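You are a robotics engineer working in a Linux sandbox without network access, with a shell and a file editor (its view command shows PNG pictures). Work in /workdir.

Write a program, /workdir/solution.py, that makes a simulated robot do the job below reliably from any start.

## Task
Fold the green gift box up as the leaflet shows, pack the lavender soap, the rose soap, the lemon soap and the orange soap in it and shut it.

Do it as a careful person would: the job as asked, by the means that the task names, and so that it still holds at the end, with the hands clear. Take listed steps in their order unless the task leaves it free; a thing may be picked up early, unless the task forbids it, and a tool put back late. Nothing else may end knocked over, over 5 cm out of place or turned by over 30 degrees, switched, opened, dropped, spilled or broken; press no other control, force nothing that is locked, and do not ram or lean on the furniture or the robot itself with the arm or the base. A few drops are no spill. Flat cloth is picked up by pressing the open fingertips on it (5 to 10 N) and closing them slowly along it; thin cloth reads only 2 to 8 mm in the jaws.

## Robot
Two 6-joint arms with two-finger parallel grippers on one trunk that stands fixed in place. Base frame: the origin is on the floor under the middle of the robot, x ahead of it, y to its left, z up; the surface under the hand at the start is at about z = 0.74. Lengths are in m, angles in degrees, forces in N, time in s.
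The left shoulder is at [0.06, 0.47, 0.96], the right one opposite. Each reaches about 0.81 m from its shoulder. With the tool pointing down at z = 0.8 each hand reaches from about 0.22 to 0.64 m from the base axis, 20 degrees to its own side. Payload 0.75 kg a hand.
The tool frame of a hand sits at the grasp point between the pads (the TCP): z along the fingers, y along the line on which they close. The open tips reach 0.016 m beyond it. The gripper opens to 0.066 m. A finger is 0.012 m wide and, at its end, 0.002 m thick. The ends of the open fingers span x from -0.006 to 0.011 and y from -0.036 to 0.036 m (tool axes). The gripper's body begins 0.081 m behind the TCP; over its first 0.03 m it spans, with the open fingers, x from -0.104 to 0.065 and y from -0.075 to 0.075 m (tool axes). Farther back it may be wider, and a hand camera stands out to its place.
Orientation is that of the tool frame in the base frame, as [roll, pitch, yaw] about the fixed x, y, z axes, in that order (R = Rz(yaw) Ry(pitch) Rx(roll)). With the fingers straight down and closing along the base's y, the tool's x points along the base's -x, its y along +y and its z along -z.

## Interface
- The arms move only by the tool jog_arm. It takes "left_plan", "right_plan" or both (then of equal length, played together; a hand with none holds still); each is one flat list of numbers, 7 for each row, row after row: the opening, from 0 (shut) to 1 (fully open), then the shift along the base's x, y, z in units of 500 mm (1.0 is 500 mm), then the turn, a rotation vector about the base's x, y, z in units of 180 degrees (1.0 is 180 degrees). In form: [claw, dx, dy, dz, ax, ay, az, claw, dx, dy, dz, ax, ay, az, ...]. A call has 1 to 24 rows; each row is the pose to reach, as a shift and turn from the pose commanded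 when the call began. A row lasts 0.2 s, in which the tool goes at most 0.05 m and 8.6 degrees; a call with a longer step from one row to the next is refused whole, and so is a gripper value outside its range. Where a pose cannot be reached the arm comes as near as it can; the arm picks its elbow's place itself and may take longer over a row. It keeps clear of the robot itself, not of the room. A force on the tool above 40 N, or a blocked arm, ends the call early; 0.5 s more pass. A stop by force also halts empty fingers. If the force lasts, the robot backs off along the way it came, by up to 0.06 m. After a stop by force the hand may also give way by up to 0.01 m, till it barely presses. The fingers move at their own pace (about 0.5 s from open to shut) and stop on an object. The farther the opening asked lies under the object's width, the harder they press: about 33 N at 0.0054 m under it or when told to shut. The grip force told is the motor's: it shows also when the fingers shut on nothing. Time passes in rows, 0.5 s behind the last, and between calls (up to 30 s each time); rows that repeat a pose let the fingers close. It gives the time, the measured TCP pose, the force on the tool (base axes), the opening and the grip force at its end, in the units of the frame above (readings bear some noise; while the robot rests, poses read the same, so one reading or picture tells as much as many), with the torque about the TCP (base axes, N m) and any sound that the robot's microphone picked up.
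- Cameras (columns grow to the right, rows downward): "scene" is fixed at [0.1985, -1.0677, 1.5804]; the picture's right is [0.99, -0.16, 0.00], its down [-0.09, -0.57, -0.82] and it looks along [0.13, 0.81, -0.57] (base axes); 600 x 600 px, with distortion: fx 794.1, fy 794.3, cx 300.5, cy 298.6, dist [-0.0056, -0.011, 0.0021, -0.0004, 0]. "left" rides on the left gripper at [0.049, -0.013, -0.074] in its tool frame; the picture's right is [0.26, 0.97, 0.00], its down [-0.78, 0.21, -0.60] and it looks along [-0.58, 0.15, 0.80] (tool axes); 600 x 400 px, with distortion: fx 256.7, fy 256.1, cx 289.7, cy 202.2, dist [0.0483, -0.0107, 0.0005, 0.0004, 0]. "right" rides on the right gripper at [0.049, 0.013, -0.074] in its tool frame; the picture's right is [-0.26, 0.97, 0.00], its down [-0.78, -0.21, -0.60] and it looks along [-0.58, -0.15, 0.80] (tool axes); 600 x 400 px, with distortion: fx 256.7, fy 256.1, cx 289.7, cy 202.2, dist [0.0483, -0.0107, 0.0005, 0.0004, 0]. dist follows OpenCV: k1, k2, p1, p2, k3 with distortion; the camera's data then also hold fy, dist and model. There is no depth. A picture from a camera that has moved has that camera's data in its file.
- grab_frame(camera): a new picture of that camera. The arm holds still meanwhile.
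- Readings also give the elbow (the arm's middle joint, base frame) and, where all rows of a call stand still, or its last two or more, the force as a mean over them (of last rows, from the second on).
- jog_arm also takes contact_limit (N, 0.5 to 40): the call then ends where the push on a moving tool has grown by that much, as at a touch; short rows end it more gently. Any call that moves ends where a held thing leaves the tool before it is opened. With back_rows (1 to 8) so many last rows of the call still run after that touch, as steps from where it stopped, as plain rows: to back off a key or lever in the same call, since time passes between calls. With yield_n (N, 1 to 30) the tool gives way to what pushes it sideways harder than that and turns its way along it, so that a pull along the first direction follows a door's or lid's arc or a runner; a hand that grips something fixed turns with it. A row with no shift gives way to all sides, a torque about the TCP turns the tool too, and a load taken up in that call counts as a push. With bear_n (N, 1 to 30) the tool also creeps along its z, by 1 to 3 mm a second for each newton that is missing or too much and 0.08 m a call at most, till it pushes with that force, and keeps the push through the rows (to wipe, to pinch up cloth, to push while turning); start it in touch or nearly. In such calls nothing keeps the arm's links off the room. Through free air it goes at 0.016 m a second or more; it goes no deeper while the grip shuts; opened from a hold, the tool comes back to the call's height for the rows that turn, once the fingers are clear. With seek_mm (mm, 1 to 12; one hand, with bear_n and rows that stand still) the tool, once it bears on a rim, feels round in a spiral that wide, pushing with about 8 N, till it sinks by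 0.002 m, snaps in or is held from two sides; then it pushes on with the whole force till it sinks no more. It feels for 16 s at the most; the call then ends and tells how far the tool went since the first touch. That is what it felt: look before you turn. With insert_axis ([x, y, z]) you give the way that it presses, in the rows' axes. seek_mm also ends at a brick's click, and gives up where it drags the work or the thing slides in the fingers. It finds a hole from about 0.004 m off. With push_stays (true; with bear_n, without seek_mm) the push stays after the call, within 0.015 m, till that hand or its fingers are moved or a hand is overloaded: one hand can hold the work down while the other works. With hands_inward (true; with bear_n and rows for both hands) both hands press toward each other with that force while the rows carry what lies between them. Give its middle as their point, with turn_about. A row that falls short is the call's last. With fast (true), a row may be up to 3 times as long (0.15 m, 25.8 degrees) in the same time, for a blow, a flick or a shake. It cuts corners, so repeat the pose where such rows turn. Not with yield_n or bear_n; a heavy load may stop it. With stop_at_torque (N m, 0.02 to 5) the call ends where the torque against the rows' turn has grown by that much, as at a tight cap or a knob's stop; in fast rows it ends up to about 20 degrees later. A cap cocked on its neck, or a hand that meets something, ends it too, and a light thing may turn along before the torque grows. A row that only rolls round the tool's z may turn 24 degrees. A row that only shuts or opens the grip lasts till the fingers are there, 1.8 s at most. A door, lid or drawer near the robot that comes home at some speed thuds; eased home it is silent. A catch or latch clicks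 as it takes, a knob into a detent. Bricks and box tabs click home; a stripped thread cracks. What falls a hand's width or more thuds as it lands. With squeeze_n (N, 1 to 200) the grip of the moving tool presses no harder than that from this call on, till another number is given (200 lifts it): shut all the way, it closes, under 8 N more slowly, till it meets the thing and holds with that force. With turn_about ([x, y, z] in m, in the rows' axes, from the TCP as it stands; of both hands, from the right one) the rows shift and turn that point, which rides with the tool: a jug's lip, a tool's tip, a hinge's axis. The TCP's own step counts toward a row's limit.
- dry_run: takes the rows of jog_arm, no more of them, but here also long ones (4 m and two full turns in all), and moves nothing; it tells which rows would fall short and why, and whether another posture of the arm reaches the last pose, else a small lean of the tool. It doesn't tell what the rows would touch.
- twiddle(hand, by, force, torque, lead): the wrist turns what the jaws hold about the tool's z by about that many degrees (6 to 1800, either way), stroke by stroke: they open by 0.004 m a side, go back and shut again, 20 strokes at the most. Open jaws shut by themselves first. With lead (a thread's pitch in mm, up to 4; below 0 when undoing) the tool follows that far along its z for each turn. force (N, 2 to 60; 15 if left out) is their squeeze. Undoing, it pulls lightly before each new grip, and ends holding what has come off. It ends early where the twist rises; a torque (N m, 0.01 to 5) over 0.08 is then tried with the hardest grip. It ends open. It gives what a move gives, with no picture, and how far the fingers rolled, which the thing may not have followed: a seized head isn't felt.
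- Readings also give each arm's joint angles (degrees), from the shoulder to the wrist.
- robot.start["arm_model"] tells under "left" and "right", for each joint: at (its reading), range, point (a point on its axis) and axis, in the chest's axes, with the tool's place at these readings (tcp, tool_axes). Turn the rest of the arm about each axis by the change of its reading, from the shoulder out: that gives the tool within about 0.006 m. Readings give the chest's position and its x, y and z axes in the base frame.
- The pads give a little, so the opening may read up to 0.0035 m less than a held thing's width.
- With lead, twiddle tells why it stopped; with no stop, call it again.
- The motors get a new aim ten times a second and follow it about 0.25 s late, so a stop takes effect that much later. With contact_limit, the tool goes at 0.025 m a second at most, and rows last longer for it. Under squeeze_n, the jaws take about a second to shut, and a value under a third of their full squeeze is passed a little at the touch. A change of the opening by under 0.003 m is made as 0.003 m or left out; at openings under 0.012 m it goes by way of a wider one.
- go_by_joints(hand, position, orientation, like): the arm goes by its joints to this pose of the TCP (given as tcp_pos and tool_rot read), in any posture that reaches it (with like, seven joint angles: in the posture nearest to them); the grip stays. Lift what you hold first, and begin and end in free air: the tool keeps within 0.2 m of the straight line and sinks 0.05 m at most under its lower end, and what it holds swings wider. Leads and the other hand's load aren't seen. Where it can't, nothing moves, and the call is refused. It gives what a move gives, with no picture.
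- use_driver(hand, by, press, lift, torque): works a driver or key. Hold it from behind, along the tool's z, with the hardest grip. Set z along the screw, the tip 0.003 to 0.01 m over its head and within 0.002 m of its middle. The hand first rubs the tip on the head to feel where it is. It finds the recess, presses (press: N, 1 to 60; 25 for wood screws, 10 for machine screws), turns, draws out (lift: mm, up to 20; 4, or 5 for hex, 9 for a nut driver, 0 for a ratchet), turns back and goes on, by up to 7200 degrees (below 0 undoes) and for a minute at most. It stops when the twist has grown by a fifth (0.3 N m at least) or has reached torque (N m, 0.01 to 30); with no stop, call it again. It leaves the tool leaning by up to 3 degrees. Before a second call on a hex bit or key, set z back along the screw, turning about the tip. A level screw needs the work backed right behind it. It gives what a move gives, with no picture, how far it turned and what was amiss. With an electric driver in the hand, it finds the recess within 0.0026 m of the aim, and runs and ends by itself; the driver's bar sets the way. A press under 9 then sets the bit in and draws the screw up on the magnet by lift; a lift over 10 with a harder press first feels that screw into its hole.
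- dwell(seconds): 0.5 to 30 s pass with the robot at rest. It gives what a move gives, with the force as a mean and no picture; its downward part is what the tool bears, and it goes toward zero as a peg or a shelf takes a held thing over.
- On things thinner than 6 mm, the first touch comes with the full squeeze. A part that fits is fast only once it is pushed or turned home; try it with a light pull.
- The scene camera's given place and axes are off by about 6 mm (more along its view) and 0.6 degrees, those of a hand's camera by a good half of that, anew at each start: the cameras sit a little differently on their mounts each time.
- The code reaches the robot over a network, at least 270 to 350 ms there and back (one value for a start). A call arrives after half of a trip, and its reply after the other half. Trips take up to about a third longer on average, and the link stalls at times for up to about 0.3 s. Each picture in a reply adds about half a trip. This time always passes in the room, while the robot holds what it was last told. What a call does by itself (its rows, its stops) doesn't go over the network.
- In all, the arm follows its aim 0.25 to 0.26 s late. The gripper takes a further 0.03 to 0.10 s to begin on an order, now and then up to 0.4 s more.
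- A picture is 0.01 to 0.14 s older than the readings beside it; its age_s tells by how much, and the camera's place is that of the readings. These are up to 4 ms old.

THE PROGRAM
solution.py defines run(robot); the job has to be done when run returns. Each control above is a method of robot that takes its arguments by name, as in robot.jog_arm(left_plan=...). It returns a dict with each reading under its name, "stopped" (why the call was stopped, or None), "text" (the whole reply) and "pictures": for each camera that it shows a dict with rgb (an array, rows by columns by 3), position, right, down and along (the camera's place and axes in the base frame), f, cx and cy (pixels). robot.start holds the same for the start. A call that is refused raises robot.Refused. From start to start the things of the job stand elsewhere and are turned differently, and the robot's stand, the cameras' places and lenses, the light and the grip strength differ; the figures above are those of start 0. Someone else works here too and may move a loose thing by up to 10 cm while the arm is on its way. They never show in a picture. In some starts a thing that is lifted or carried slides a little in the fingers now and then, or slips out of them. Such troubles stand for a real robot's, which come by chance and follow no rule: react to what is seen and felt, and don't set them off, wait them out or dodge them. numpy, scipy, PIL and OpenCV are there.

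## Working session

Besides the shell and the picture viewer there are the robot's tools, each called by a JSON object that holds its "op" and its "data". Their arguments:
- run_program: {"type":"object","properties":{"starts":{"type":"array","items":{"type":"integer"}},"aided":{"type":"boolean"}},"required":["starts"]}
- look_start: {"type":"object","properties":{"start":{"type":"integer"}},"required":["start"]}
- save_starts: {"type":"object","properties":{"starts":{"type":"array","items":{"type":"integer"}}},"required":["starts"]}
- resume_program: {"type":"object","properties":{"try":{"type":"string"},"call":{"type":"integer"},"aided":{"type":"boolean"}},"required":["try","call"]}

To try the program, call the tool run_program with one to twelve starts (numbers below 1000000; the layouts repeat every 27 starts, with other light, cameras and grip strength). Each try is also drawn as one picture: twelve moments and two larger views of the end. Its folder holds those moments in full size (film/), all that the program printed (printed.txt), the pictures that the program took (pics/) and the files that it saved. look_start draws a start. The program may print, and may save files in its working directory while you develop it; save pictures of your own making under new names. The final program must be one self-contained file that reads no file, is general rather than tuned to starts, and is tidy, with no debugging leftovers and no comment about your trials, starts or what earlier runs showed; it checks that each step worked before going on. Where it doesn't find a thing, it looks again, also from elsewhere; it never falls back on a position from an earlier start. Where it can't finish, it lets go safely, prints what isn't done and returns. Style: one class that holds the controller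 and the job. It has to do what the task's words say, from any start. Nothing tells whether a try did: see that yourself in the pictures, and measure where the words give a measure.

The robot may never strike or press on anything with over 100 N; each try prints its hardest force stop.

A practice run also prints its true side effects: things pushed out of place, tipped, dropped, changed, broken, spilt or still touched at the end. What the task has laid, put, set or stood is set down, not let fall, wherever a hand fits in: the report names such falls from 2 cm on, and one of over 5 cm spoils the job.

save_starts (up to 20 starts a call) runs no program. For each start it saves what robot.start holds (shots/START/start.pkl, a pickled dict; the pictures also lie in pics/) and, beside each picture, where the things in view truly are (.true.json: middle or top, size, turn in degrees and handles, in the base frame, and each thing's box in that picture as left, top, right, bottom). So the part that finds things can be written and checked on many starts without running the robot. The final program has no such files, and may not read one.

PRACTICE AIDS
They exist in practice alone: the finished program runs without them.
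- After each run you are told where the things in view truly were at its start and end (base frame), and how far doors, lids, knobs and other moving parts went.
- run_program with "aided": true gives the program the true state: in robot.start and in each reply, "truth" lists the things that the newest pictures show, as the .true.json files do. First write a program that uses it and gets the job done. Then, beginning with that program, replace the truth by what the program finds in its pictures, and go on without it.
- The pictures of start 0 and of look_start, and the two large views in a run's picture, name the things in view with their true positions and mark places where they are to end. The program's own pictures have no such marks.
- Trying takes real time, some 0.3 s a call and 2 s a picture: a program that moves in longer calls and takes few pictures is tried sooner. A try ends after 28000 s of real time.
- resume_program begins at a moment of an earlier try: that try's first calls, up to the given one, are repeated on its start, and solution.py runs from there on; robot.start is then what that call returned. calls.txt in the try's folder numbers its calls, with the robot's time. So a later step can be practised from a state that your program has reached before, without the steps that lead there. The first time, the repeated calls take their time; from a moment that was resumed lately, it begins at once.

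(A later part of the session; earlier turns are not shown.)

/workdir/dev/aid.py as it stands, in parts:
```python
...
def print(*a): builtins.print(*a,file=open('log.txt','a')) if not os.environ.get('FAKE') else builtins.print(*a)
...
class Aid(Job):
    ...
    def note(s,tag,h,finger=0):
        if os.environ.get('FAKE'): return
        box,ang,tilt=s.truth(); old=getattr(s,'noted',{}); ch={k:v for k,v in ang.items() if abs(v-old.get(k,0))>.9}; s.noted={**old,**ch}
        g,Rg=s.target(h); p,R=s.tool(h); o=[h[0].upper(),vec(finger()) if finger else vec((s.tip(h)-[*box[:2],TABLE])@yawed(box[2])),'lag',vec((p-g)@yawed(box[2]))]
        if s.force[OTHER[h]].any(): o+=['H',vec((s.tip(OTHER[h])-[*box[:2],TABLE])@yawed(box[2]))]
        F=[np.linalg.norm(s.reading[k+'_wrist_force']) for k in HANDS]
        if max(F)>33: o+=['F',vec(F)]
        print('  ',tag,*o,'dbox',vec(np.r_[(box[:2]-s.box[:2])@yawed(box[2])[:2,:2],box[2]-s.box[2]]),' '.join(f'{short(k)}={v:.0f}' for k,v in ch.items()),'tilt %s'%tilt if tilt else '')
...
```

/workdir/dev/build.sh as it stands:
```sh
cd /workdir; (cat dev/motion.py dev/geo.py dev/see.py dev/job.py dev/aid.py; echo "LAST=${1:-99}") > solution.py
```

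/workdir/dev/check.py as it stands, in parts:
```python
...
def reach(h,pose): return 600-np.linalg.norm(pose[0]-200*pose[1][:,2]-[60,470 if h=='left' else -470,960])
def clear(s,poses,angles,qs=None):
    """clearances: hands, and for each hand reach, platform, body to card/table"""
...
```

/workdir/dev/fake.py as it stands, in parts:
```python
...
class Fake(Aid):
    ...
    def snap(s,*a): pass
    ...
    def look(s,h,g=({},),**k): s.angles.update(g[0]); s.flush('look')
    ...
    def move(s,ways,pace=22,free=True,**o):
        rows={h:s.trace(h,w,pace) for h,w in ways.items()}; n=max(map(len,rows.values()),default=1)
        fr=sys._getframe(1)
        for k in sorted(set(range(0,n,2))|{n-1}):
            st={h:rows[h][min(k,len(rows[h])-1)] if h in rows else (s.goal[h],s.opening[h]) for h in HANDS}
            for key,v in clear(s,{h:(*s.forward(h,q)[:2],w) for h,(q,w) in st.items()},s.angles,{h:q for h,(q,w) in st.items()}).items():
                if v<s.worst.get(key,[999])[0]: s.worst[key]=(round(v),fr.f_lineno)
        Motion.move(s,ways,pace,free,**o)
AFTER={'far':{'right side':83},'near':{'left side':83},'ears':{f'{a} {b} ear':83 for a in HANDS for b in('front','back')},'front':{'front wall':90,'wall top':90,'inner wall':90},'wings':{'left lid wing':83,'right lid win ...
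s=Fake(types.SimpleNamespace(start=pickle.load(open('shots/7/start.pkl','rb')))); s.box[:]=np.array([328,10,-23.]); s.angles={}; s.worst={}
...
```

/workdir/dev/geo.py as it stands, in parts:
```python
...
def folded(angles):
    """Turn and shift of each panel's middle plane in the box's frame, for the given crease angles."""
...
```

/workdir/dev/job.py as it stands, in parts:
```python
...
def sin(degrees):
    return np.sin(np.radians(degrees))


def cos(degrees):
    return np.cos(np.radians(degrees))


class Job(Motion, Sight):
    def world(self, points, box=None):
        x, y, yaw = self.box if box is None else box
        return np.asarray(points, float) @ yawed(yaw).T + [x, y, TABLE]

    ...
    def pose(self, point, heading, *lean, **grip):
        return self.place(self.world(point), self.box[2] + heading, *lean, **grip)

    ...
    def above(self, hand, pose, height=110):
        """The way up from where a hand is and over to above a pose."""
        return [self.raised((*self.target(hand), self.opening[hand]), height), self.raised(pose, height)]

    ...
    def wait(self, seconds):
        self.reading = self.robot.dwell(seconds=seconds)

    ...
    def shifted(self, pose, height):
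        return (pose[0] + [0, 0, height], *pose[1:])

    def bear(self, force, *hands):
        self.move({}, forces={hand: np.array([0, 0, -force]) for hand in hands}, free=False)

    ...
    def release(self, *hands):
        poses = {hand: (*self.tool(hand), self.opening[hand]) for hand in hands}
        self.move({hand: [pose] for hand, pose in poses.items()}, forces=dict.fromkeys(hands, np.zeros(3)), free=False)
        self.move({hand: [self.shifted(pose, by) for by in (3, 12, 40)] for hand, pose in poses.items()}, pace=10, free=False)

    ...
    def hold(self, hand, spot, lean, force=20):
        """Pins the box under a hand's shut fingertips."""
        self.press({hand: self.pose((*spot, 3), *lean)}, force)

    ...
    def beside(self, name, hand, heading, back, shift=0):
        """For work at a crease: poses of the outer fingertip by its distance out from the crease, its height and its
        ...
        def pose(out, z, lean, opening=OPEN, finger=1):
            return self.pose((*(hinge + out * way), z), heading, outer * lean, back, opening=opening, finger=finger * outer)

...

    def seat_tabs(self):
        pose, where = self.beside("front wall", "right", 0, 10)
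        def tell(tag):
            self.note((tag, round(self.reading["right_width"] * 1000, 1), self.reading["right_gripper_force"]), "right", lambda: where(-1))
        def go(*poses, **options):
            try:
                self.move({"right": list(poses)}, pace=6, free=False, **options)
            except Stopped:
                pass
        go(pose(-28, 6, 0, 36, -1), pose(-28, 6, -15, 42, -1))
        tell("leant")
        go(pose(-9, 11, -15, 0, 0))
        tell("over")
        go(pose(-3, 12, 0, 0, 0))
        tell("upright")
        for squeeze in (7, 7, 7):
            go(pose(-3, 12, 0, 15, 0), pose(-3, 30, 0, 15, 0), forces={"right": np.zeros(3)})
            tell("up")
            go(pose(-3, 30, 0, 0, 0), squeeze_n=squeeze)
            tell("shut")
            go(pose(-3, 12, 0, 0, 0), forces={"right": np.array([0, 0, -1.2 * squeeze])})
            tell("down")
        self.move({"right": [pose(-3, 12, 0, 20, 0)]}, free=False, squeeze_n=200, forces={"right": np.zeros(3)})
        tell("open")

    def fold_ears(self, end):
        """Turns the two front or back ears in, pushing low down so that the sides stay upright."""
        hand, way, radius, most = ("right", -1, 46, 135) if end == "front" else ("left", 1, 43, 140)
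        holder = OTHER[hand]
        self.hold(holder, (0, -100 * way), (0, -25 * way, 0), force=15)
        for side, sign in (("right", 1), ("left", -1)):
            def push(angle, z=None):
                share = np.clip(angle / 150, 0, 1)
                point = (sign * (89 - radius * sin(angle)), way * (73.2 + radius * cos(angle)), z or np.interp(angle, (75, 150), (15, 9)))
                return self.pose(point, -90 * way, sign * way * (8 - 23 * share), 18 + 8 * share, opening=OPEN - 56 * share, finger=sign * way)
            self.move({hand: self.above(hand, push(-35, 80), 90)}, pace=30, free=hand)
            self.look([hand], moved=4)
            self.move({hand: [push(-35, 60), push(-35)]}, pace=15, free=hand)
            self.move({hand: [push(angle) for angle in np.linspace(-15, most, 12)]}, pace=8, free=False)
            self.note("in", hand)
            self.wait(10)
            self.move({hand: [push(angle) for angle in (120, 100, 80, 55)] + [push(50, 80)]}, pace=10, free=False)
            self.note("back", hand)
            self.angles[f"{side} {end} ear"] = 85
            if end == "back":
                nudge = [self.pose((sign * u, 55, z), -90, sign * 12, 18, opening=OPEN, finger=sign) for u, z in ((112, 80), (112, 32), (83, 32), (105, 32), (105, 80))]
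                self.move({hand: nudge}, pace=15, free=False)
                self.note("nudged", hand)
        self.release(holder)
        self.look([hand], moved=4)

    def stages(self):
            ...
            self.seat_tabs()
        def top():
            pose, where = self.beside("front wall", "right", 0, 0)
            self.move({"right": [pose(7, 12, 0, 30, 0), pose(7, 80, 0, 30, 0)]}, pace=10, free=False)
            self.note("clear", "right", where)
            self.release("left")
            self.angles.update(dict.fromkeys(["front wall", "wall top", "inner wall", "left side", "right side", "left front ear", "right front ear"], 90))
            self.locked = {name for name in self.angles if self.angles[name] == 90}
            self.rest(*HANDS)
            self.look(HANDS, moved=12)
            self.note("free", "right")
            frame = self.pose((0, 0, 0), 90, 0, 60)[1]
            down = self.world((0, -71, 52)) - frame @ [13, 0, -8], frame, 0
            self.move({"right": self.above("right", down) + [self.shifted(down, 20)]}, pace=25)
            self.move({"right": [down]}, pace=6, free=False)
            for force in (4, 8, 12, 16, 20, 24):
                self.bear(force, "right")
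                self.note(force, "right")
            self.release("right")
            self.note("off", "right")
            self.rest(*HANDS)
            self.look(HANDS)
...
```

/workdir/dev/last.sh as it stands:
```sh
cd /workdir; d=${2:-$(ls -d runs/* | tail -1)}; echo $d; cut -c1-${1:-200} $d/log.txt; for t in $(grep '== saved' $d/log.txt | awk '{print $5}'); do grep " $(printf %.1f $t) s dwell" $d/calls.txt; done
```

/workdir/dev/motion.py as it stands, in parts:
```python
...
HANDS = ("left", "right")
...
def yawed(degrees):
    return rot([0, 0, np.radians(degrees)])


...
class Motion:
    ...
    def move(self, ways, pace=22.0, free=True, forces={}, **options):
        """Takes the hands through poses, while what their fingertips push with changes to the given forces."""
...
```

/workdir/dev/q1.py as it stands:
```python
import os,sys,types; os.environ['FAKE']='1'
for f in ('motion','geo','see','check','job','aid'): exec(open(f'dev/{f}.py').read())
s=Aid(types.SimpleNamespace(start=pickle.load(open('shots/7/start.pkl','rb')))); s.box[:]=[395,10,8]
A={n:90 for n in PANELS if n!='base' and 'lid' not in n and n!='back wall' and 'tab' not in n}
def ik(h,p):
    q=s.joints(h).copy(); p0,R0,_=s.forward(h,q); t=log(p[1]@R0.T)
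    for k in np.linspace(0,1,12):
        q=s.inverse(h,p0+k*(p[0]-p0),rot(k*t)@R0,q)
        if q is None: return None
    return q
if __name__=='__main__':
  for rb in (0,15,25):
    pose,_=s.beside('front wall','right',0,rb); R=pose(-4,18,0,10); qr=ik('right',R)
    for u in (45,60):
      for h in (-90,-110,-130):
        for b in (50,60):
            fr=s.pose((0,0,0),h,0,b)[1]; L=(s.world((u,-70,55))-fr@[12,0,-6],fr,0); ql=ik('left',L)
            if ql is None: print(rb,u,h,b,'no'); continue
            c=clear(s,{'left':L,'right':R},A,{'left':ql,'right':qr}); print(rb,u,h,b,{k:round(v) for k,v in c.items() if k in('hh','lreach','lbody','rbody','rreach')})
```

{"op": "resume_program", "data": {"try": "runs/043_start7", "call": 178, "aided": true}}

```text
start 7: the program ran to its end; ended at 467 s after 15 calls; force stops 0; side effects: wr gift front is still touched; wr gift inner is still touched; wr gift right back ear is still touched; wr gift left back ear is still touched; picture: runs/044_start7/film.png
truly, at the start (base frame, m): green gift box middle [0.328, 0.01, 0.741], turned -23.0 degrees; lavender soap middle [0.302, -0.336, 0.749], turned -40.0 degrees; green gift box inside top [0.329, 0.012, 0.743], turned -23.0 degrees; rose soap middle [0.541, -0.19, 0.749], turned -144.0 degrees; lemon soap middle [0.372, -0.245, 0.749], turned -47.0 degrees; orange soap middle [0.435, -0.343, 0.749], turned -50.0 degrees; green gift box left side middle [0.227, 0.054, 0.741], turned to 0.0 degrees (shut 90.0, open 0.0); green gift box front wall middle [0.288, -0.082, 0.741], turned to -0.0 degrees (shut 90.0, open 0.0); green gift box wall top middle [0.278, -0.108, 0.741], turned to -0.0 degrees (shut 90.0, open 0.0); green gift box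 back wall middle [0.368, 0.103, 0.741], turned to -0.0 degrees (shut 90.0, open 0.0); green gift box inner wall middle [0.267, -0.132, 0.741], turned to 0.0 degrees (shut 90.0, open 0.0); green gift box right side middle [0.43, -0.034, 0.741], turned to 0.0 degrees (shut 90.0, open 0.0); green gift box left back ear middle [0.267, 0.146, 0.741], turned to 0.0 degrees (shut 90.0, open 0.0); green gift box right front ear middle [0.389, -0.128, 0.741], turned to -0.0 degrees (shut 90.0, open 0.0); green gift box right back ear middle [0.47, 0.058, 0.741], turned to 0.0 degrees (shut 90.0, open 0.0); green gift box lid middle [0.406, 0.19, 0.741], turned to 0.0 degrees (shut 90.0, open 0.0)
truly, at the end (base frame, m): green gift box middle [0.406, 0.006, 0.742], turned 9.0 degrees; lavender soap middle [0.302, -0.336, 0.749], turned -40.0 degrees; green gift box inside top [0.406, 0.008, 0.744], turned 9.0 degrees; rose soap middle [0.541, -0.19, 0.749], turned -144.0 degrees; lemon soap middle [0.372, -0.245, 0.749], turned -47.0 degrees; orange soap middle [0.435, -0.343, 0.749], turned -50.0 degrees; green gift box inner wall middle [0.416, -0.057, 0.77], turned to 92.4 degrees (shut 90.0, open 0.0); green gift box front wall middle [0.418, -0.07, 0.767], turned to 88.4 degrees (shut 90.0, open 0.0); green gift box wall top middle [0.417, -0.067, 0.792], turned to 71.5 degrees (shut 90.0, open 0.0); green gift box left front ear middle [0.361, -0.075, 0.766], turned to 89.6 degrees (shut 90.0, open 0.0); green gift box right front ear middle [0.473, -0.058, 0.766], turned to 89.6 degrees (shut 90.0, open 0.0); green gift box right back ear middle [0.453, 0.092, 0.765], turned to 80.7 degrees (shut 90.0, open 0.0); green gift box back wall middle [0.391, 0.106, 0.741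], turned to 0.4 degrees (shut 90.0, open 0.0); green gift box left back ear middle [0.335, 0.076, 0.765], turned to 75.4 degrees (shut 90.0, open 0.0); green gift box left side middle [0.321, -0.007, 0.766], turned to 91.8 degrees (shut 90.0, open 0.0); green gift box right side middle [0.491, 0.019, 0.766], turned to 91.8 degrees (shut 90.0, open 0.0)
truly, parts that move: green gift box left side turns from 90 (shut) to 0 (open) degrees: 0 at the start, 0 to 91.8 on the way, 91.8 at the end; green gift box front wall turns from 90 (shut) to 0 (open) degrees: -0 at the start, -0 to 93.1 on the way, 88.4 at the end; green gift box wall top turns from 90 (shut) to 0 (open) degrees: -0 at the start, -0 to 98.1 on the way, 71.5 at the end; green gift box back wall turns from 90 (shut) to 0 (open) degrees: -0 at the start, -0 to 3.3 on the way, 0.4 at the end; green gift box inner wall turns from 90 (shut) to 0 (open) degrees: 0 at the start, 0 to 112 on the way, 92.4 at the end; green gift box right side turns from 90 (shut) to 0 (open) degrees: 0 at the start, 0 to 92 on the way, 91.8 at the end; green gift box left back ear turns from 90 (shut) to 0 (open) degrees: 0 at the start, 0 to 90 on the way, 75.4 at the end; green gift box right front ear turns from 90 (shut) to 0 (open) degrees: -0 at the start, -0 to 108.5 on the way, 89.6 at the end
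```

```bash
cd /workdir && sh dev/last.sh 200 | tail -26
```

```text
runs/044_start7
== seat
   ('leant', 41.4, 2.2) R -32,8 lag 0,4,2 H -1,28,31 dbox 3,-4,-1 iw=53 lbe=85 
   ('over', 14.0, 27.3) R -14,13 lag 3,-2,4 H -2,25,30 dbox 6,0,0 wt=69 iw=111 lbe=89 rbe=95 
   ('upright', 8.4, 27.0) R -12,15 lag 1,5,3 H -1,26,30 dbox 4,-1,-1 rbe=93 
   ('up', 16.2, 2.7) R -15,28 lag -4,4,-2 H -1,27,30 dbox 4,-2,-1 wt=70 bw=3 iw=104 lbe=90 tilt 3
   ('shut', 11.2, 8.1) R -14,32 lag -3,5,2 H -2,28,30 dbox 4,-4,-1 lbe=89 tilt 3
   ('down', 12.4, 6.7) R -13,11 lag -1,3,-1 H -1,28,31 dbox 4,-4,-1 bw=0 lbe=85 rbe=89 
   ('up', 16.0, 1.8) R -14,30 lag 0,3,0 H -2,31,30 dbox 5,-7,-1 fw=89 bw=3 iw=98 lbe=82 rbe=86 tilt 3
   ('shut', 12.6, 4.9) R -11,35 lag 1,2,5 H -2,31,30 dbox 5,-7,-1 wt=70 iw=102 tilt 3
   ('down', 13.6, 8.5) R -10,12 lag 2,0,-1 H -2,32,30 dbox 5,-8,0 wt=71 bw=0 lbe=78 rbe=82 
   ('up', 15.2, 4.3) R -13,30 lag 0,2,-1 H -2,33,30 dbox 5,-8,0 bw=3 iw=97 lbe=79 rbe=84 tilt 3
   ('shut', 12.4, 5.7) R -10,29 lag 1,0,-1 H -2,33,30 dbox 6,-8,0 iw=101 tilt 3
   ('down', 14.0, 7.8) R -9,11 lag 1,-1,-1 H -2,34,30 dbox 6,-9,0 bw=0 lbe=75 rbe=81 
   ('open', 20.0, 0.5) R -15,13 lag 1,2,1 H -2,34,30 dbox 6,-9,0 iw=95 
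== saved 6 t 467.1
193 467.1 s dwell
```

```bash
cd /workdir && cat > dev/q2.py <<'E'
exec(open('dev/q1.py').read().split("if __name__")[0])
for box in ([392,8,8],):
 s.box[:]=box
 for ru,rb in ((45,5),(55,5),(55,12)):
    R=s.pose((ru,-73,12),0,0,rb,opening=9); qr=ik('right',R); R15=s.pose((ru,-67,11),0,15,rb+5,opening=14)
    print(ru,rb,'reach',round(reach('right',R)),round(reach('right',R15)))
    for u in (-50,-60):
      for h in (-90,-75,-60):
        for b in (45,58):
            fr=s.pose((0,0,0),h,0,b)[1]; L=(s.world((u,-71,52))-fr@[13,0,-6],fr,0); ql=ik('left',L)
            if ql is None: print(u,h,b,'no'); continue
            c=clear(s,{'left':L,'right':R},A,{'left':ql,'right':qr}); print('  ',u,h,b,{k:round(v) for k,v in c.items() if k in('hh','lbody','lplat')})
E
python3 dev/q2.py
```

```text
45 5 reach 47 19
   -50 -90 45 {'hh': 1, 'lplat': 93, 'lbody': 17}
   -50 -90 58 {'hh': 2, 'lplat': 91, 'lbody': 10}
   -50 -75 45 {'hh': 1, 'lplat': 81, 'lbody': 14}
-50 -75 58 no
   -50 -60 45 {'hh': 2, 'lplat': 74, 'lbody': 15}
   -50 -60 58 {'hh': 7, 'lplat': 56, 'lbody': 4}
   -60 -90 45 {'hh': 2, 'lplat': 83, 'lbody': 14}
   -60 -90 58 {'hh': 4, 'lplat': 82, 'lbody': 1}
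   -60 -75 45 {'hh': 6, 'lplat': 71, 'lbody': 14}
-60 -75 58 no
   -60 -60 45 {'hh': 12, 'lplat': 64, 'lbody': 21}
   -60 -60 58 {'hh': 17, 'lplat': 49, 'lbody': 13}
55 5 reach 39 12
   -50 -90 45 {'hh': 2, 'lplat': 93, 'lbody': 17}
   -50 -90 58 {'hh': 4, 'lplat': 91, 'lbody': 10}
   -50 -75 45 {'hh': 6, 'lplat': 81, 'lbody': 14}
-50 -75 58 no
   -50 -60 45 {'hh': 12, 'lplat': 74, 'lbody': 15}
   -50 -60 58 {'hh': 17, 'lplat': 56, 'lbody': 4}
   -60 -90 45 {'hh': 1, 'lplat': 83, 'lbody': 14}
   -60 -90 58 {'hh': 6, 'lplat': 82, 'lbody': 1}
   -60 -75 45 {'hh': 9, 'lplat': 71, 'lbody': 14}
-60 -75 58 no
   -60 -60 45 {'hh': 19, 'lplat': 64, 'lbody': 21}
   -60 -60 58 {'hh': 27, 'lplat': 49, 'lbody': 13}
55 12 reach 59 31
   -50 -90 45 {'hh': 1, 'lplat': 93, 'lbody': 17}
   -50 -90 58 {'hh': 2, 'lplat': 91, 'lbody': 10}
   -50 -75 45 {'hh': 2, 'lplat': 81, 'lbody': 14}
-50 -75 58 no
   -50 -60 45 {'hh': 1, 'lplat': 74, 'lbody': 15}
   -50 -60 58 {'hh': 6, 'lplat': 56, 'lbody': 4}
   -60 -90 45 {'hh': 1, 'lplat': 83, 'lbody': 14}
   -60 -90 58 {'hh': 2, 'lplat': 82, 'lbody': 1}
   -60 -75 45 {'hh': 4, 'lplat': 71, 'lbody': 14}
-60 -75 58 no
   -60 -60 45 {'hh': 10, 'lplat': 64, 'lbody': 21}
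   -60 -60 58 {'hh': 15, 'lplat': 49, 'lbody': 13}
```

```bash
cd /workdir && python3 - <<'E'
p='dev/job.py'; s=open(p).read()
old=s[s.index("        for squeeze in (7, 7, 7):"):s.index('        self.move({"right": [pose(-3, 12, 0, 20, 0)]}, free=False, squeeze_n=200')]
new='''        go(pose(-3, 14, 0, 0, 0), squeeze_n=10, forces={"right": np.array([0, 0, -4.0])})
        tell("light")
        for force, z in ((8, 11), (12, 8), (14, 5), (14, 2)):
            go(pose(-3, z, 0, 0, 0), forces={"right": np.array([0, 0, -force])})
            tell(force)
'''
s=s.replace(old,new)
s=s.replace("pose(-3, 12, 0, 20, 0)]}, free=False, squeeze_n=200","pose(-3, 10, 0, 30, 0)]}, free=False, squeeze_n=200")
open(p,'w').write(s)
E
sh dev/build.sh 6
```

```text
(no output)
```

{"op": "resume_program", "data": {"try": "runs/043_start7", "call": 178, "aided": true}}

```text
start 7: the program ran to its end; ended at 458 s after 11 calls; force stops 0; side effects: wr gift right back ear is still touched; wr gift left back ear is still touched; picture: runs/045_start7/film.png
truly, at the start (base frame, m): green gift box middle [0.328, 0.01, 0.741], turned -23.0 degrees; lavender soap middle [0.302, -0.336, 0.749], turned -40.0 degrees; green gift box inside top [0.329, 0.012, 0.743], turned -23.0 degrees; rose soap middle [0.541, -0.19, 0.749], turned -144.0 degrees; lemon soap middle [0.372, -0.245, 0.749], turned -47.0 degrees; orange soap middle [0.435, -0.343, 0.749], turned -50.0 degrees; green gift box left side middle [0.227, 0.054, 0.741], turned to 0.0 degrees (shut 90.0, open 0.0); green gift box front wall middle [0.288, -0.082, 0.741], turned to -0.0 degrees (shut 90.0, open 0.0); green gift box wall top middle [0.278, -0.108, 0.741], turned to -0.0 degrees (shut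 90.0, open 0.0); green gift box back wall middle [0.368, 0.103, 0.741], turned to -0.0 degrees (shut 90.0, open 0.0); green gift box inner wall middle [0.267, -0.132, 0.741], turned to 0.0 degrees (shut 90.0, open 0.0); green gift box right side middle [0.43, -0.034, 0.741], turned to 0.0 degrees (shut 90.0, open 0.0); green gift box left back ear middle [0.267, 0.146, 0.741], turned to 0.0 degrees (shut 90.0, open 0.0); green gift box right front ear middle [0.389, -0.128, 0.741], turned to -0.0 degrees (shut 90.0, open 0.0); green gift box right back ear middle [0.47, 0.058, 0.741], turned to 0.0 degrees (shut 90.0, open 0.0); green gift box lid middle [0.406, 0.19, 0.741], turned to 0.0 degrees (shut 90.0, open 0.0)
truly, at the end (base frame, m): green gift box middle [0.402, 0.014, 0.741], turned 8.0 degrees; lavender soap middle [0.302, -0.336, 0.749], turned -40.0 degrees; green gift box inside top [0.402, 0.015, 0.743], turned 8.0 degrees; rose soap middle [0.541, -0.19, 0.749], turned -144.0 degrees; lemon soap middle [0.372, -0.245, 0.749], turned -47.0 degrees; orange soap middle [0.435, -0.343, 0.749], turned -50.0 degrees; green gift box front wall middle [0.413, -0.062, 0.766], turned to 89.6 degrees (shut 90.0, open 0.0); green gift box inner wall middle [0.412, -0.055, 0.767], turned to 101.0 degrees (shut 90.0, open 0.0); green gift box wall top middle [0.412, -0.059, 0.79], turned to 78.0 degrees (shut 90.0, open 0.0); green gift box right back ear middle [0.451, 0.093, 0.765], turned to 92.3 degrees (shut 90.0, open 0.0); green gift box left back ear middle [0.334, 0.079, 0.765], turned to 89.4 degrees (shut 90.0, open 0.0); green gift box back wall middle [0.389, 0.114, 0.742], turned to 0.1 degrees (shut 90.0, open 0.0); green gift box right side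 middle [0.488, 0.025, 0.766], turned to 91.7 degrees (shut 90.0, open 0.0); green gift box left side middle [0.317, 0.002, 0.766], turned to 91.6 degrees (shut 90.0, open 0.0); green gift box lid middle [0.376, 0.208, 0.742], turned to -0.1 degrees (shut 90.0, open 0.0); green gift box right lid wing middle [0.475, 0.225, 0.742], turned to 0.1 degrees (shut 90.0, open 0.0)
truly, parts that move: green gift box left side turns from 90 (shut) to 0 (open) degrees: 0 at the start, 0 to 91.6 on the way, 91.6 at the end; green gift box front wall turns from 90 (shut) to 0 (open) degrees: -0 at the start, -0 to 90.5 on the way, 89.6 at the end; green gift box wall top turns from 90 (shut) to 0 (open) degrees: -0 at the start, -0 to 98 on the way, 78 at the end; green gift box back wall turns from 90 (shut) to 0 (open) degrees: -0 at the start, -0 to 0.4 on the way, 0.1 at the end; green gift box inner wall turns from 90 (shut) to 0 (open) degrees: 0 at the start, 0 to 112 on the way, 101 at the end; green gift box right side turns from 90 (shut) to 0 (open) degrees: 0 at the start, 0 to 91.7 on the way, 91.7 at the end; green gift box left back ear turns from 90 (shut) to 0 (open) degrees: 0 at the start, 0 to 89.4 on the way, 89.4 at the end; green gift box right front ear turns from 90 (shut) to 0 (open) degrees: -0 at the start, -0 to -0 on the way, -0 at the end
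```

```bash
cd /workdir && sh dev/last.sh 200 | tail -26
```

```text
runs/045_start7
== seat
   ('leant', 41.4, 2.2) R -32,8 lag 0,4,2 H -1,28,31 dbox 3,-4,-1 iw=53 lbe=85 
   ('over', 13.8, 27.3) R -13,13 lag 3,-2,4 H -2,25,30 dbox 6,0,0 wt=69 iw=111 lbe=89 rbe=95 
   ('upright', 8.4, 27.0) R -12,15 lag 1,5,3 H -1,26,30 dbox 4,-1,-1 rbe=93 
   ('light', 8.6, 10.5) R -12,14 lag -1,4,0 H -1,27,30 dbox 3,-2,-1 rbe=91 
   (8, 8.8, 11.1) R -12,13 lag -1,4,2 H -1,27,30 dbox 3,-2,-1 wt=75 iw=106 
   (12, 9.0, 9.8) R -12,4 lag -3,4,-4 H 0,27,30 dbox 3,-2,-1 wt=77 iw=103 
   (14, 9.0, 9.7) R -12,4 lag -2,4,-1 H 0,26,31 dbox 3,-2,-1 wt=78 iw=102 
   (14, 9.0, 9.1) R -12,4 lag -2,4,2 H 0,26,31 dbox 3,-2,-1  
   ('open', 29.8, 0.0) R -17,12 lag 4,0,2 H -1,25,31 dbox 4,-1,-1 iw=101 
== saved 6 t 457.6
189 457.6 s dwell
```

```bash
cd /workdir && python3 - <<'E'
p='dev/job.py'; s=open(p).read()
old=s[s.index("    def seat_tabs(self):"):s.index('    def fold_ears(')]
new='''    def seat_tabs(self):
        pose, where = self.beside("front wall", "right", 0, 10)
        def go(*poses, down=0, **options):
            try:
                self.move({"right": list(poses)}, pace=6, free=False, forces={"right": np.array([0, 0, -down])}, **options)
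            except Stopped:
                pass
            self.note((round(self.reading["right_width"] * 1000, 1), self.reading["right_gripper_force"]), "right", lambda: where(-1))
        go(pose(-28, 6, 0, 36, -1), pose(-28, 6, -15, 42, -1))
        go(pose(-9, 11, -15, 0, 0))
        go(pose(-4, 13, 0, 0, 0))
        go(pose(-4, 14, 0, 0, 0), down=4, squeeze_n=11)
        go(pose(-4, 4, 0, 0, 0), down=13)
        go(pose(-4, 8, 0, 30, 0), pose(-4, 80, 0, 30, 0), squeeze_n=200)
        self.release("left")
        self.rest(*HANDS)
        self.angles.update(dict.fromkeys(["front wall", "wall top", "inner wall", "left side", "right side", "left front ear", "right front ear"], 90))
        self.locked = {name for name in self.angles if self.angles[name] == 90}
        self.look(HANDS)
        frame = self.pose((0, 0, 0), 90, 0, 60)[1]
        down = self.world((0, -71, 52)) - frame @ [13, 0, -8], frame, 0
        self.move({"right": self.above("right", down) + [self.shifted(down, 20)]}, pace=25)
        self.move({"right": [down]}, pace=6, free=False)
        self.bear(14, "right")
        self.note("pressed", "right")
        self.release("right")
        self.rest(*HANDS)

    def at(self, name, point, into, opening, finger=0, **angles):
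        """The pose that puts a fingertip on a point of a panel, with the fingers along a direction in it, one on each face."""
        frame, shift = folded({**self.angles, **angles})[name]
        across = np.array([0, 0, -1.0])
        axes = yawed(self.box[2]) @ frame @ np.c_[np.cross(across, into), across, into]
        return self.world(frame @ point + shift) - axes @ [3.5, finger * opening / 2, 16], axes, opening

    def raise_back(self):
        pose, where = self.beside("back wall", "left", 0, 0)
        self.hold("right", (0, -12), (0, -18, 0))
        width, up, out = 231, np.array([0, 0, 1.0]), yawed(self.box[2])[:, 1]
        self.move({"left": self.above("left", pose(width + 10, 50, 6), 50) + [pose(width + 10, 50, 6)]}, pace=30, free="left")
        self.look(["left"])
        self.move({"left": [pose(width + 8, 8, 6)]}, pace=12, free="left")
        self.move({"left": [pose(width + 5, 0, 6), pose(width, 0, 6)]}, pace=4, free=False, forces={"left": -2 * up})
        self.move({}, free=False, forces={"left": -2 * up - 6 * out})
        self.note("preload", "left", where)
        for angle, radius, lean, force in ((2, 230, 8, 6), (5, 229, 16, 6), (9, 227, 30, 5), (14, 222, 45, 2), (20, 208, 50, 0), (35, 205, 45, 0), (55, 205, 25, 0), (80, 205, 0, 0), (106, 203, -20, 0)):
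            way = cos(angle) * out + sin(angle) * up
            self.move({"left": [pose(radius * cos(angle), radius * sin(angle), lean)]}, pace=5 if angle < 25 else 14, free=False, forces={"left": -force * way})
            self.note(angle, "left", where)
        self.wait(15)
        self.snap()
        self.move({"left": [pose(205 * cos(angle), 205 * sin(angle), 80 - angle) for angle in (85, 65, 45)] + [pose(270 * cos(47), 270 * sin(47), 35)]}, pace=14, free=False)
        self.note("back", "left", where)
        self.look(HANDS, [{"back wall": angle, "lid": 5, "left back ear": 88, "right back ear": 88} for angle in (55, 30, 5)], moved=4)

    def fold_wing(self, side):
        name, sign = side + " lid wing", 1 if side == "right" else -1

        def grip(angle, opening, back=0):
            into = np.array([-sign * sin(25), -cos(25), 0])
            return self.at(name, [sign * 108, 234, 0] - back * into, into, opening, **{name: angle})

        def squeeze(angle, margin, back=0):
            into = np.array([-sign * sin(15), -cos(15), 0])
            point = np.array([sign * (82 + 27 * cos(angle) + 6 * sin(angle)), 232, 27 * sin(angle) - 1.5 * cos(angle)])
            return self.at("lid", point - back * into, into, point[2] + 1.5 + margin, -1)
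        self.move({"left": [grip(0, 45, 100), grip(0, 45, 50)]}, pace=25, free="left")
        self.look(["left"], moved=2)
        self.move({"left": [grip(0, 45, 40), grip(0, 45), grip(0, 0)]}, pace=10, free=False)
        self.note(("grip", round(self.reading["left_width"] * 1000, 1)), "left")
        for angles in ((20, 40), (60, 80), (100, 120)):
            self.move({"left": [grip(angle, 0) for angle in angles]}, pace=15, free=False)
            self.note((angles, round(self.reading["left_width"] * 1000, 1)), "left")
        self.wait(5)
        self.snap()
        self.move({"left": [grip(95, 0), grip(70, 0), grip(65, 20), grip(65, 20, 50), grip(30, 45, 70), squeeze(30, 35, 55)]}, pace=15, free=False)
        self.note("out", "left")
        self.move({"left": [squeeze(30, 35)]}, pace=12, free=False)
        for angle, margin in ((60, 22), (85, 12), (110, 4), (135, 0), (150, 0), (162, 0)):
            self.move({"left": [squeeze(angle, margin)]}, pace=8, free=False)
            self.note((angle, round(self.reading["left_width"] * 1000, 1)), "left")
        self.wait(5)
        self.move({"left": [squeeze(135, 0), squeeze(110, 8), squeeze(70, 20), squeeze(60, 20, 50), squeeze(60, 20, 100)]}, pace=12, free=False)
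        self.note("off", "left")
        self.angles[name] = 95

    def fold_flap(self):
        into, rest = np.array([0, -1.0, 0]), self.angles["back wall"]

        def grip(angle, opening, back=0):
            return self.at("lid flap", [0, 283 + back, 0], into, opening, **{"lid flap": angle, "back wall": np.interp(angle, (60, 115), (rest, 20))})

        def squeeze(angle, margin, back=0):
            point = np.array([0, 267.7 + 27 * cos(angle) + 1.5 * sin(angle) + back, 27 * sin(angle) - 1.5 * cos(angle)])
            return self.at("lid", point, into, point[2] + 1.5 + margin, -1)
        self.move({"left": [grip(0, 45, 80), grip(0, 45, 55)]}, pace=25, free="left")
        self.look(["left"], moved=2)
        self.move({"left": [grip(0, 45, 40), grip(0, 45), grip(0, 0)]}, pace=10, free=False)
        self.note(("grip", round(self.reading["left_width"] * 1000, 1)), "left")
        for angles in ((20, 40), (60, 80), (100, 115)):
            self.move({"left": [grip(angle, 0) for angle in angles]}, pace=15, free=False)
            self.note((angles, round(self.reading["left_width"] * 1000, 1)), "left")
        self.wait(10)
        self.snap()
        self.move({"left": [grip(90, 0), grip(65, 0), grip(62, 25), grip(62, 25, 50), squeeze(70, 25, 45)]}, pace=15, free=False)
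        self.note("out", "left")
        self.look(["left"], [{"lid flap": 62}], moved=2)
        self.move({"left": [squeeze(70, 25, 20)]}, pace=10, free=False)
        for angle, margin in ((70, 20), (90, 12), (110, 4), (135, 0), (150, 0), (165, 0)):
            self.move({"left": [squeeze(angle, margin)]}, pace=8, free=False)
            self.note((angle, round(self.reading["left_width"] * 1000, 1)), "left")
        self.wait(10)
        self.move({"left": [squeeze(135, 0), squeeze(110, 8), squeeze(80, 20), squeeze(80, 20, 50)]}, pace=12, free=False)
        self.note("off", "left")
        self.look(HANDS, [{"lid flap": 100}], moved=2)

'''
s=s.replace(old,new)
old=s[s.index("        def top():"):]
new='''        def back():
            self.raise_back()
        def wings():
            self.fold_wing("right")
            self.fold_wing("left")
        def flap():
            self.fold_flap()
        return [begin, far, near, ears, front, seat, back, wings, flap]
'''
s=s.replace(old,new)
open(p,'w').write(s)
p='dev/fake.py'; s=open(p).read()
s=s.replace("'wings':{'left lid wing':83,'right lid wing':83},'flap':{'lid flap':83},'back':{'back wall':50,'lid':20}","")
s=s.replace("        Motion.move(s,ways,pace,free,**o)","""        for h in rows:
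            for q,w in rows[h]:
                m=np.degrees(np.minimum(q-s.chain[h]['limits'][:,0],s.chain[h]['limits'][:,1]-q))
                if m.min()<s.worst.get(h[0]+'lim',[999])[0]: s.worst[h[0]+'lim']=(round(m.min()),int(m.argmin()),fr.f_lineno)
        Motion.move(s,ways,pace,free,**o)""")
open(p,'w').write(s)
E
sh dev/build.sh 7; python3 dev/fake.py seat 2>&1 | tail -30
```

```text
   end {}
   look {'llim': (10, 1, 103)}
   look {}
   end {'llim': (11, 1, 80)}
   look {}
   look {'rlim': (12, 1, 354)}
   look {}
   look {}
   look {}
   look {}
   end {}
   look {}
   look {}
   end {}
== seat
   look {'hh': (17, 230)}
   end {}
== back
   look {}
Traceback (most recent call last):
  File "/workdir/dev/fake.py", line 35, in <module>
    f(); s.flush('end'); s.angles.update(AFTER.get(f.__name__,{}))
    ~^^
  File "<string>", line 403, in back
  File "<string>", line 273, in raise_back
  File "/workdir/dev/fake.py", line 17, in move
    rows={h:s.trace(h,w,pace) for h,w in ways.items()}; n=max(map(len,rows.values()),default=1)
            ~~~~~~~^^^^^^^^^^
  File "<string>", line 118, in trace
RuntimeError: the left hand does not reach [396.  -8. 939.]
```

```bash
cd /workdir; ls dev; wc -l dev/*.py; cat dev/build.sh dev/last.sh
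```

```text
P.npy
a1.py
a2.py
a3.py
aid.py
ba.py
base.py
build.sh
cal.json
cal.py
check.py
e1.py
e2.py
e3.py
e4.py
fake.py
flat.py
geo.py
half.json
id.py
id2.py
job.py
k.py
k2.py
kin.py
last.sh
m0.png
m1.png
m2.png
mont.py
motion.py
o1.py
opt.py
ov.py
q1.py
q2.py
s1.py
see.py
sum.py
t1.py
true_pose.json
util.py
v.png
v2.png
x.py
x1.py
xb.py
   11 dev/a1.py
   27 dev/a2.py
   22 dev/a3.py
   61 dev/aid.py
   27 dev/ba.py
   27 dev/base.py
   17 dev/cal.py
   41 dev/check.py
   18 dev/e1.py
   25 dev/e2.py
   22 dev/e3.py
   18 dev/e4.py
   35 dev/fake.py
   67 dev/flat.py
   70 dev/geo.py
   17 dev/id.py
   15 dev/id2.py
  409 dev/job.py
   12 dev/k.py
   19 dev/k2.py
   25 dev/kin.py
   12 dev/mont.py
  196 dev/motion.py
    5 dev/o1.py
   35 dev/opt.py
   26 dev/ov.py
   19 dev/q1.py
   12 dev/q2.py
   28 dev/s1.py
  189 dev/see.py
    9 dev/sum.py
   19 dev/t1.py
   15 dev/util.py
   29 dev/x.py
   31 dev/x1.py
   22 dev/xb.py
 1632 total
cd /workdir; (cat dev/motion.py dev/geo.py dev/see.py dev/job.py dev/aid.py; echo "LAST=${1:-99}") > solution.py
cd /workdir; d=${2:-$(ls -d runs/* | tail -1)}; echo $d; cut -c1-${1:-200} $d/log.txt; for t in $(grep '== saved' $d/log.txt | awk '{print $5}'); do grep " $(printf %.1f $t) s dwell" $d/calls.txt; done
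```

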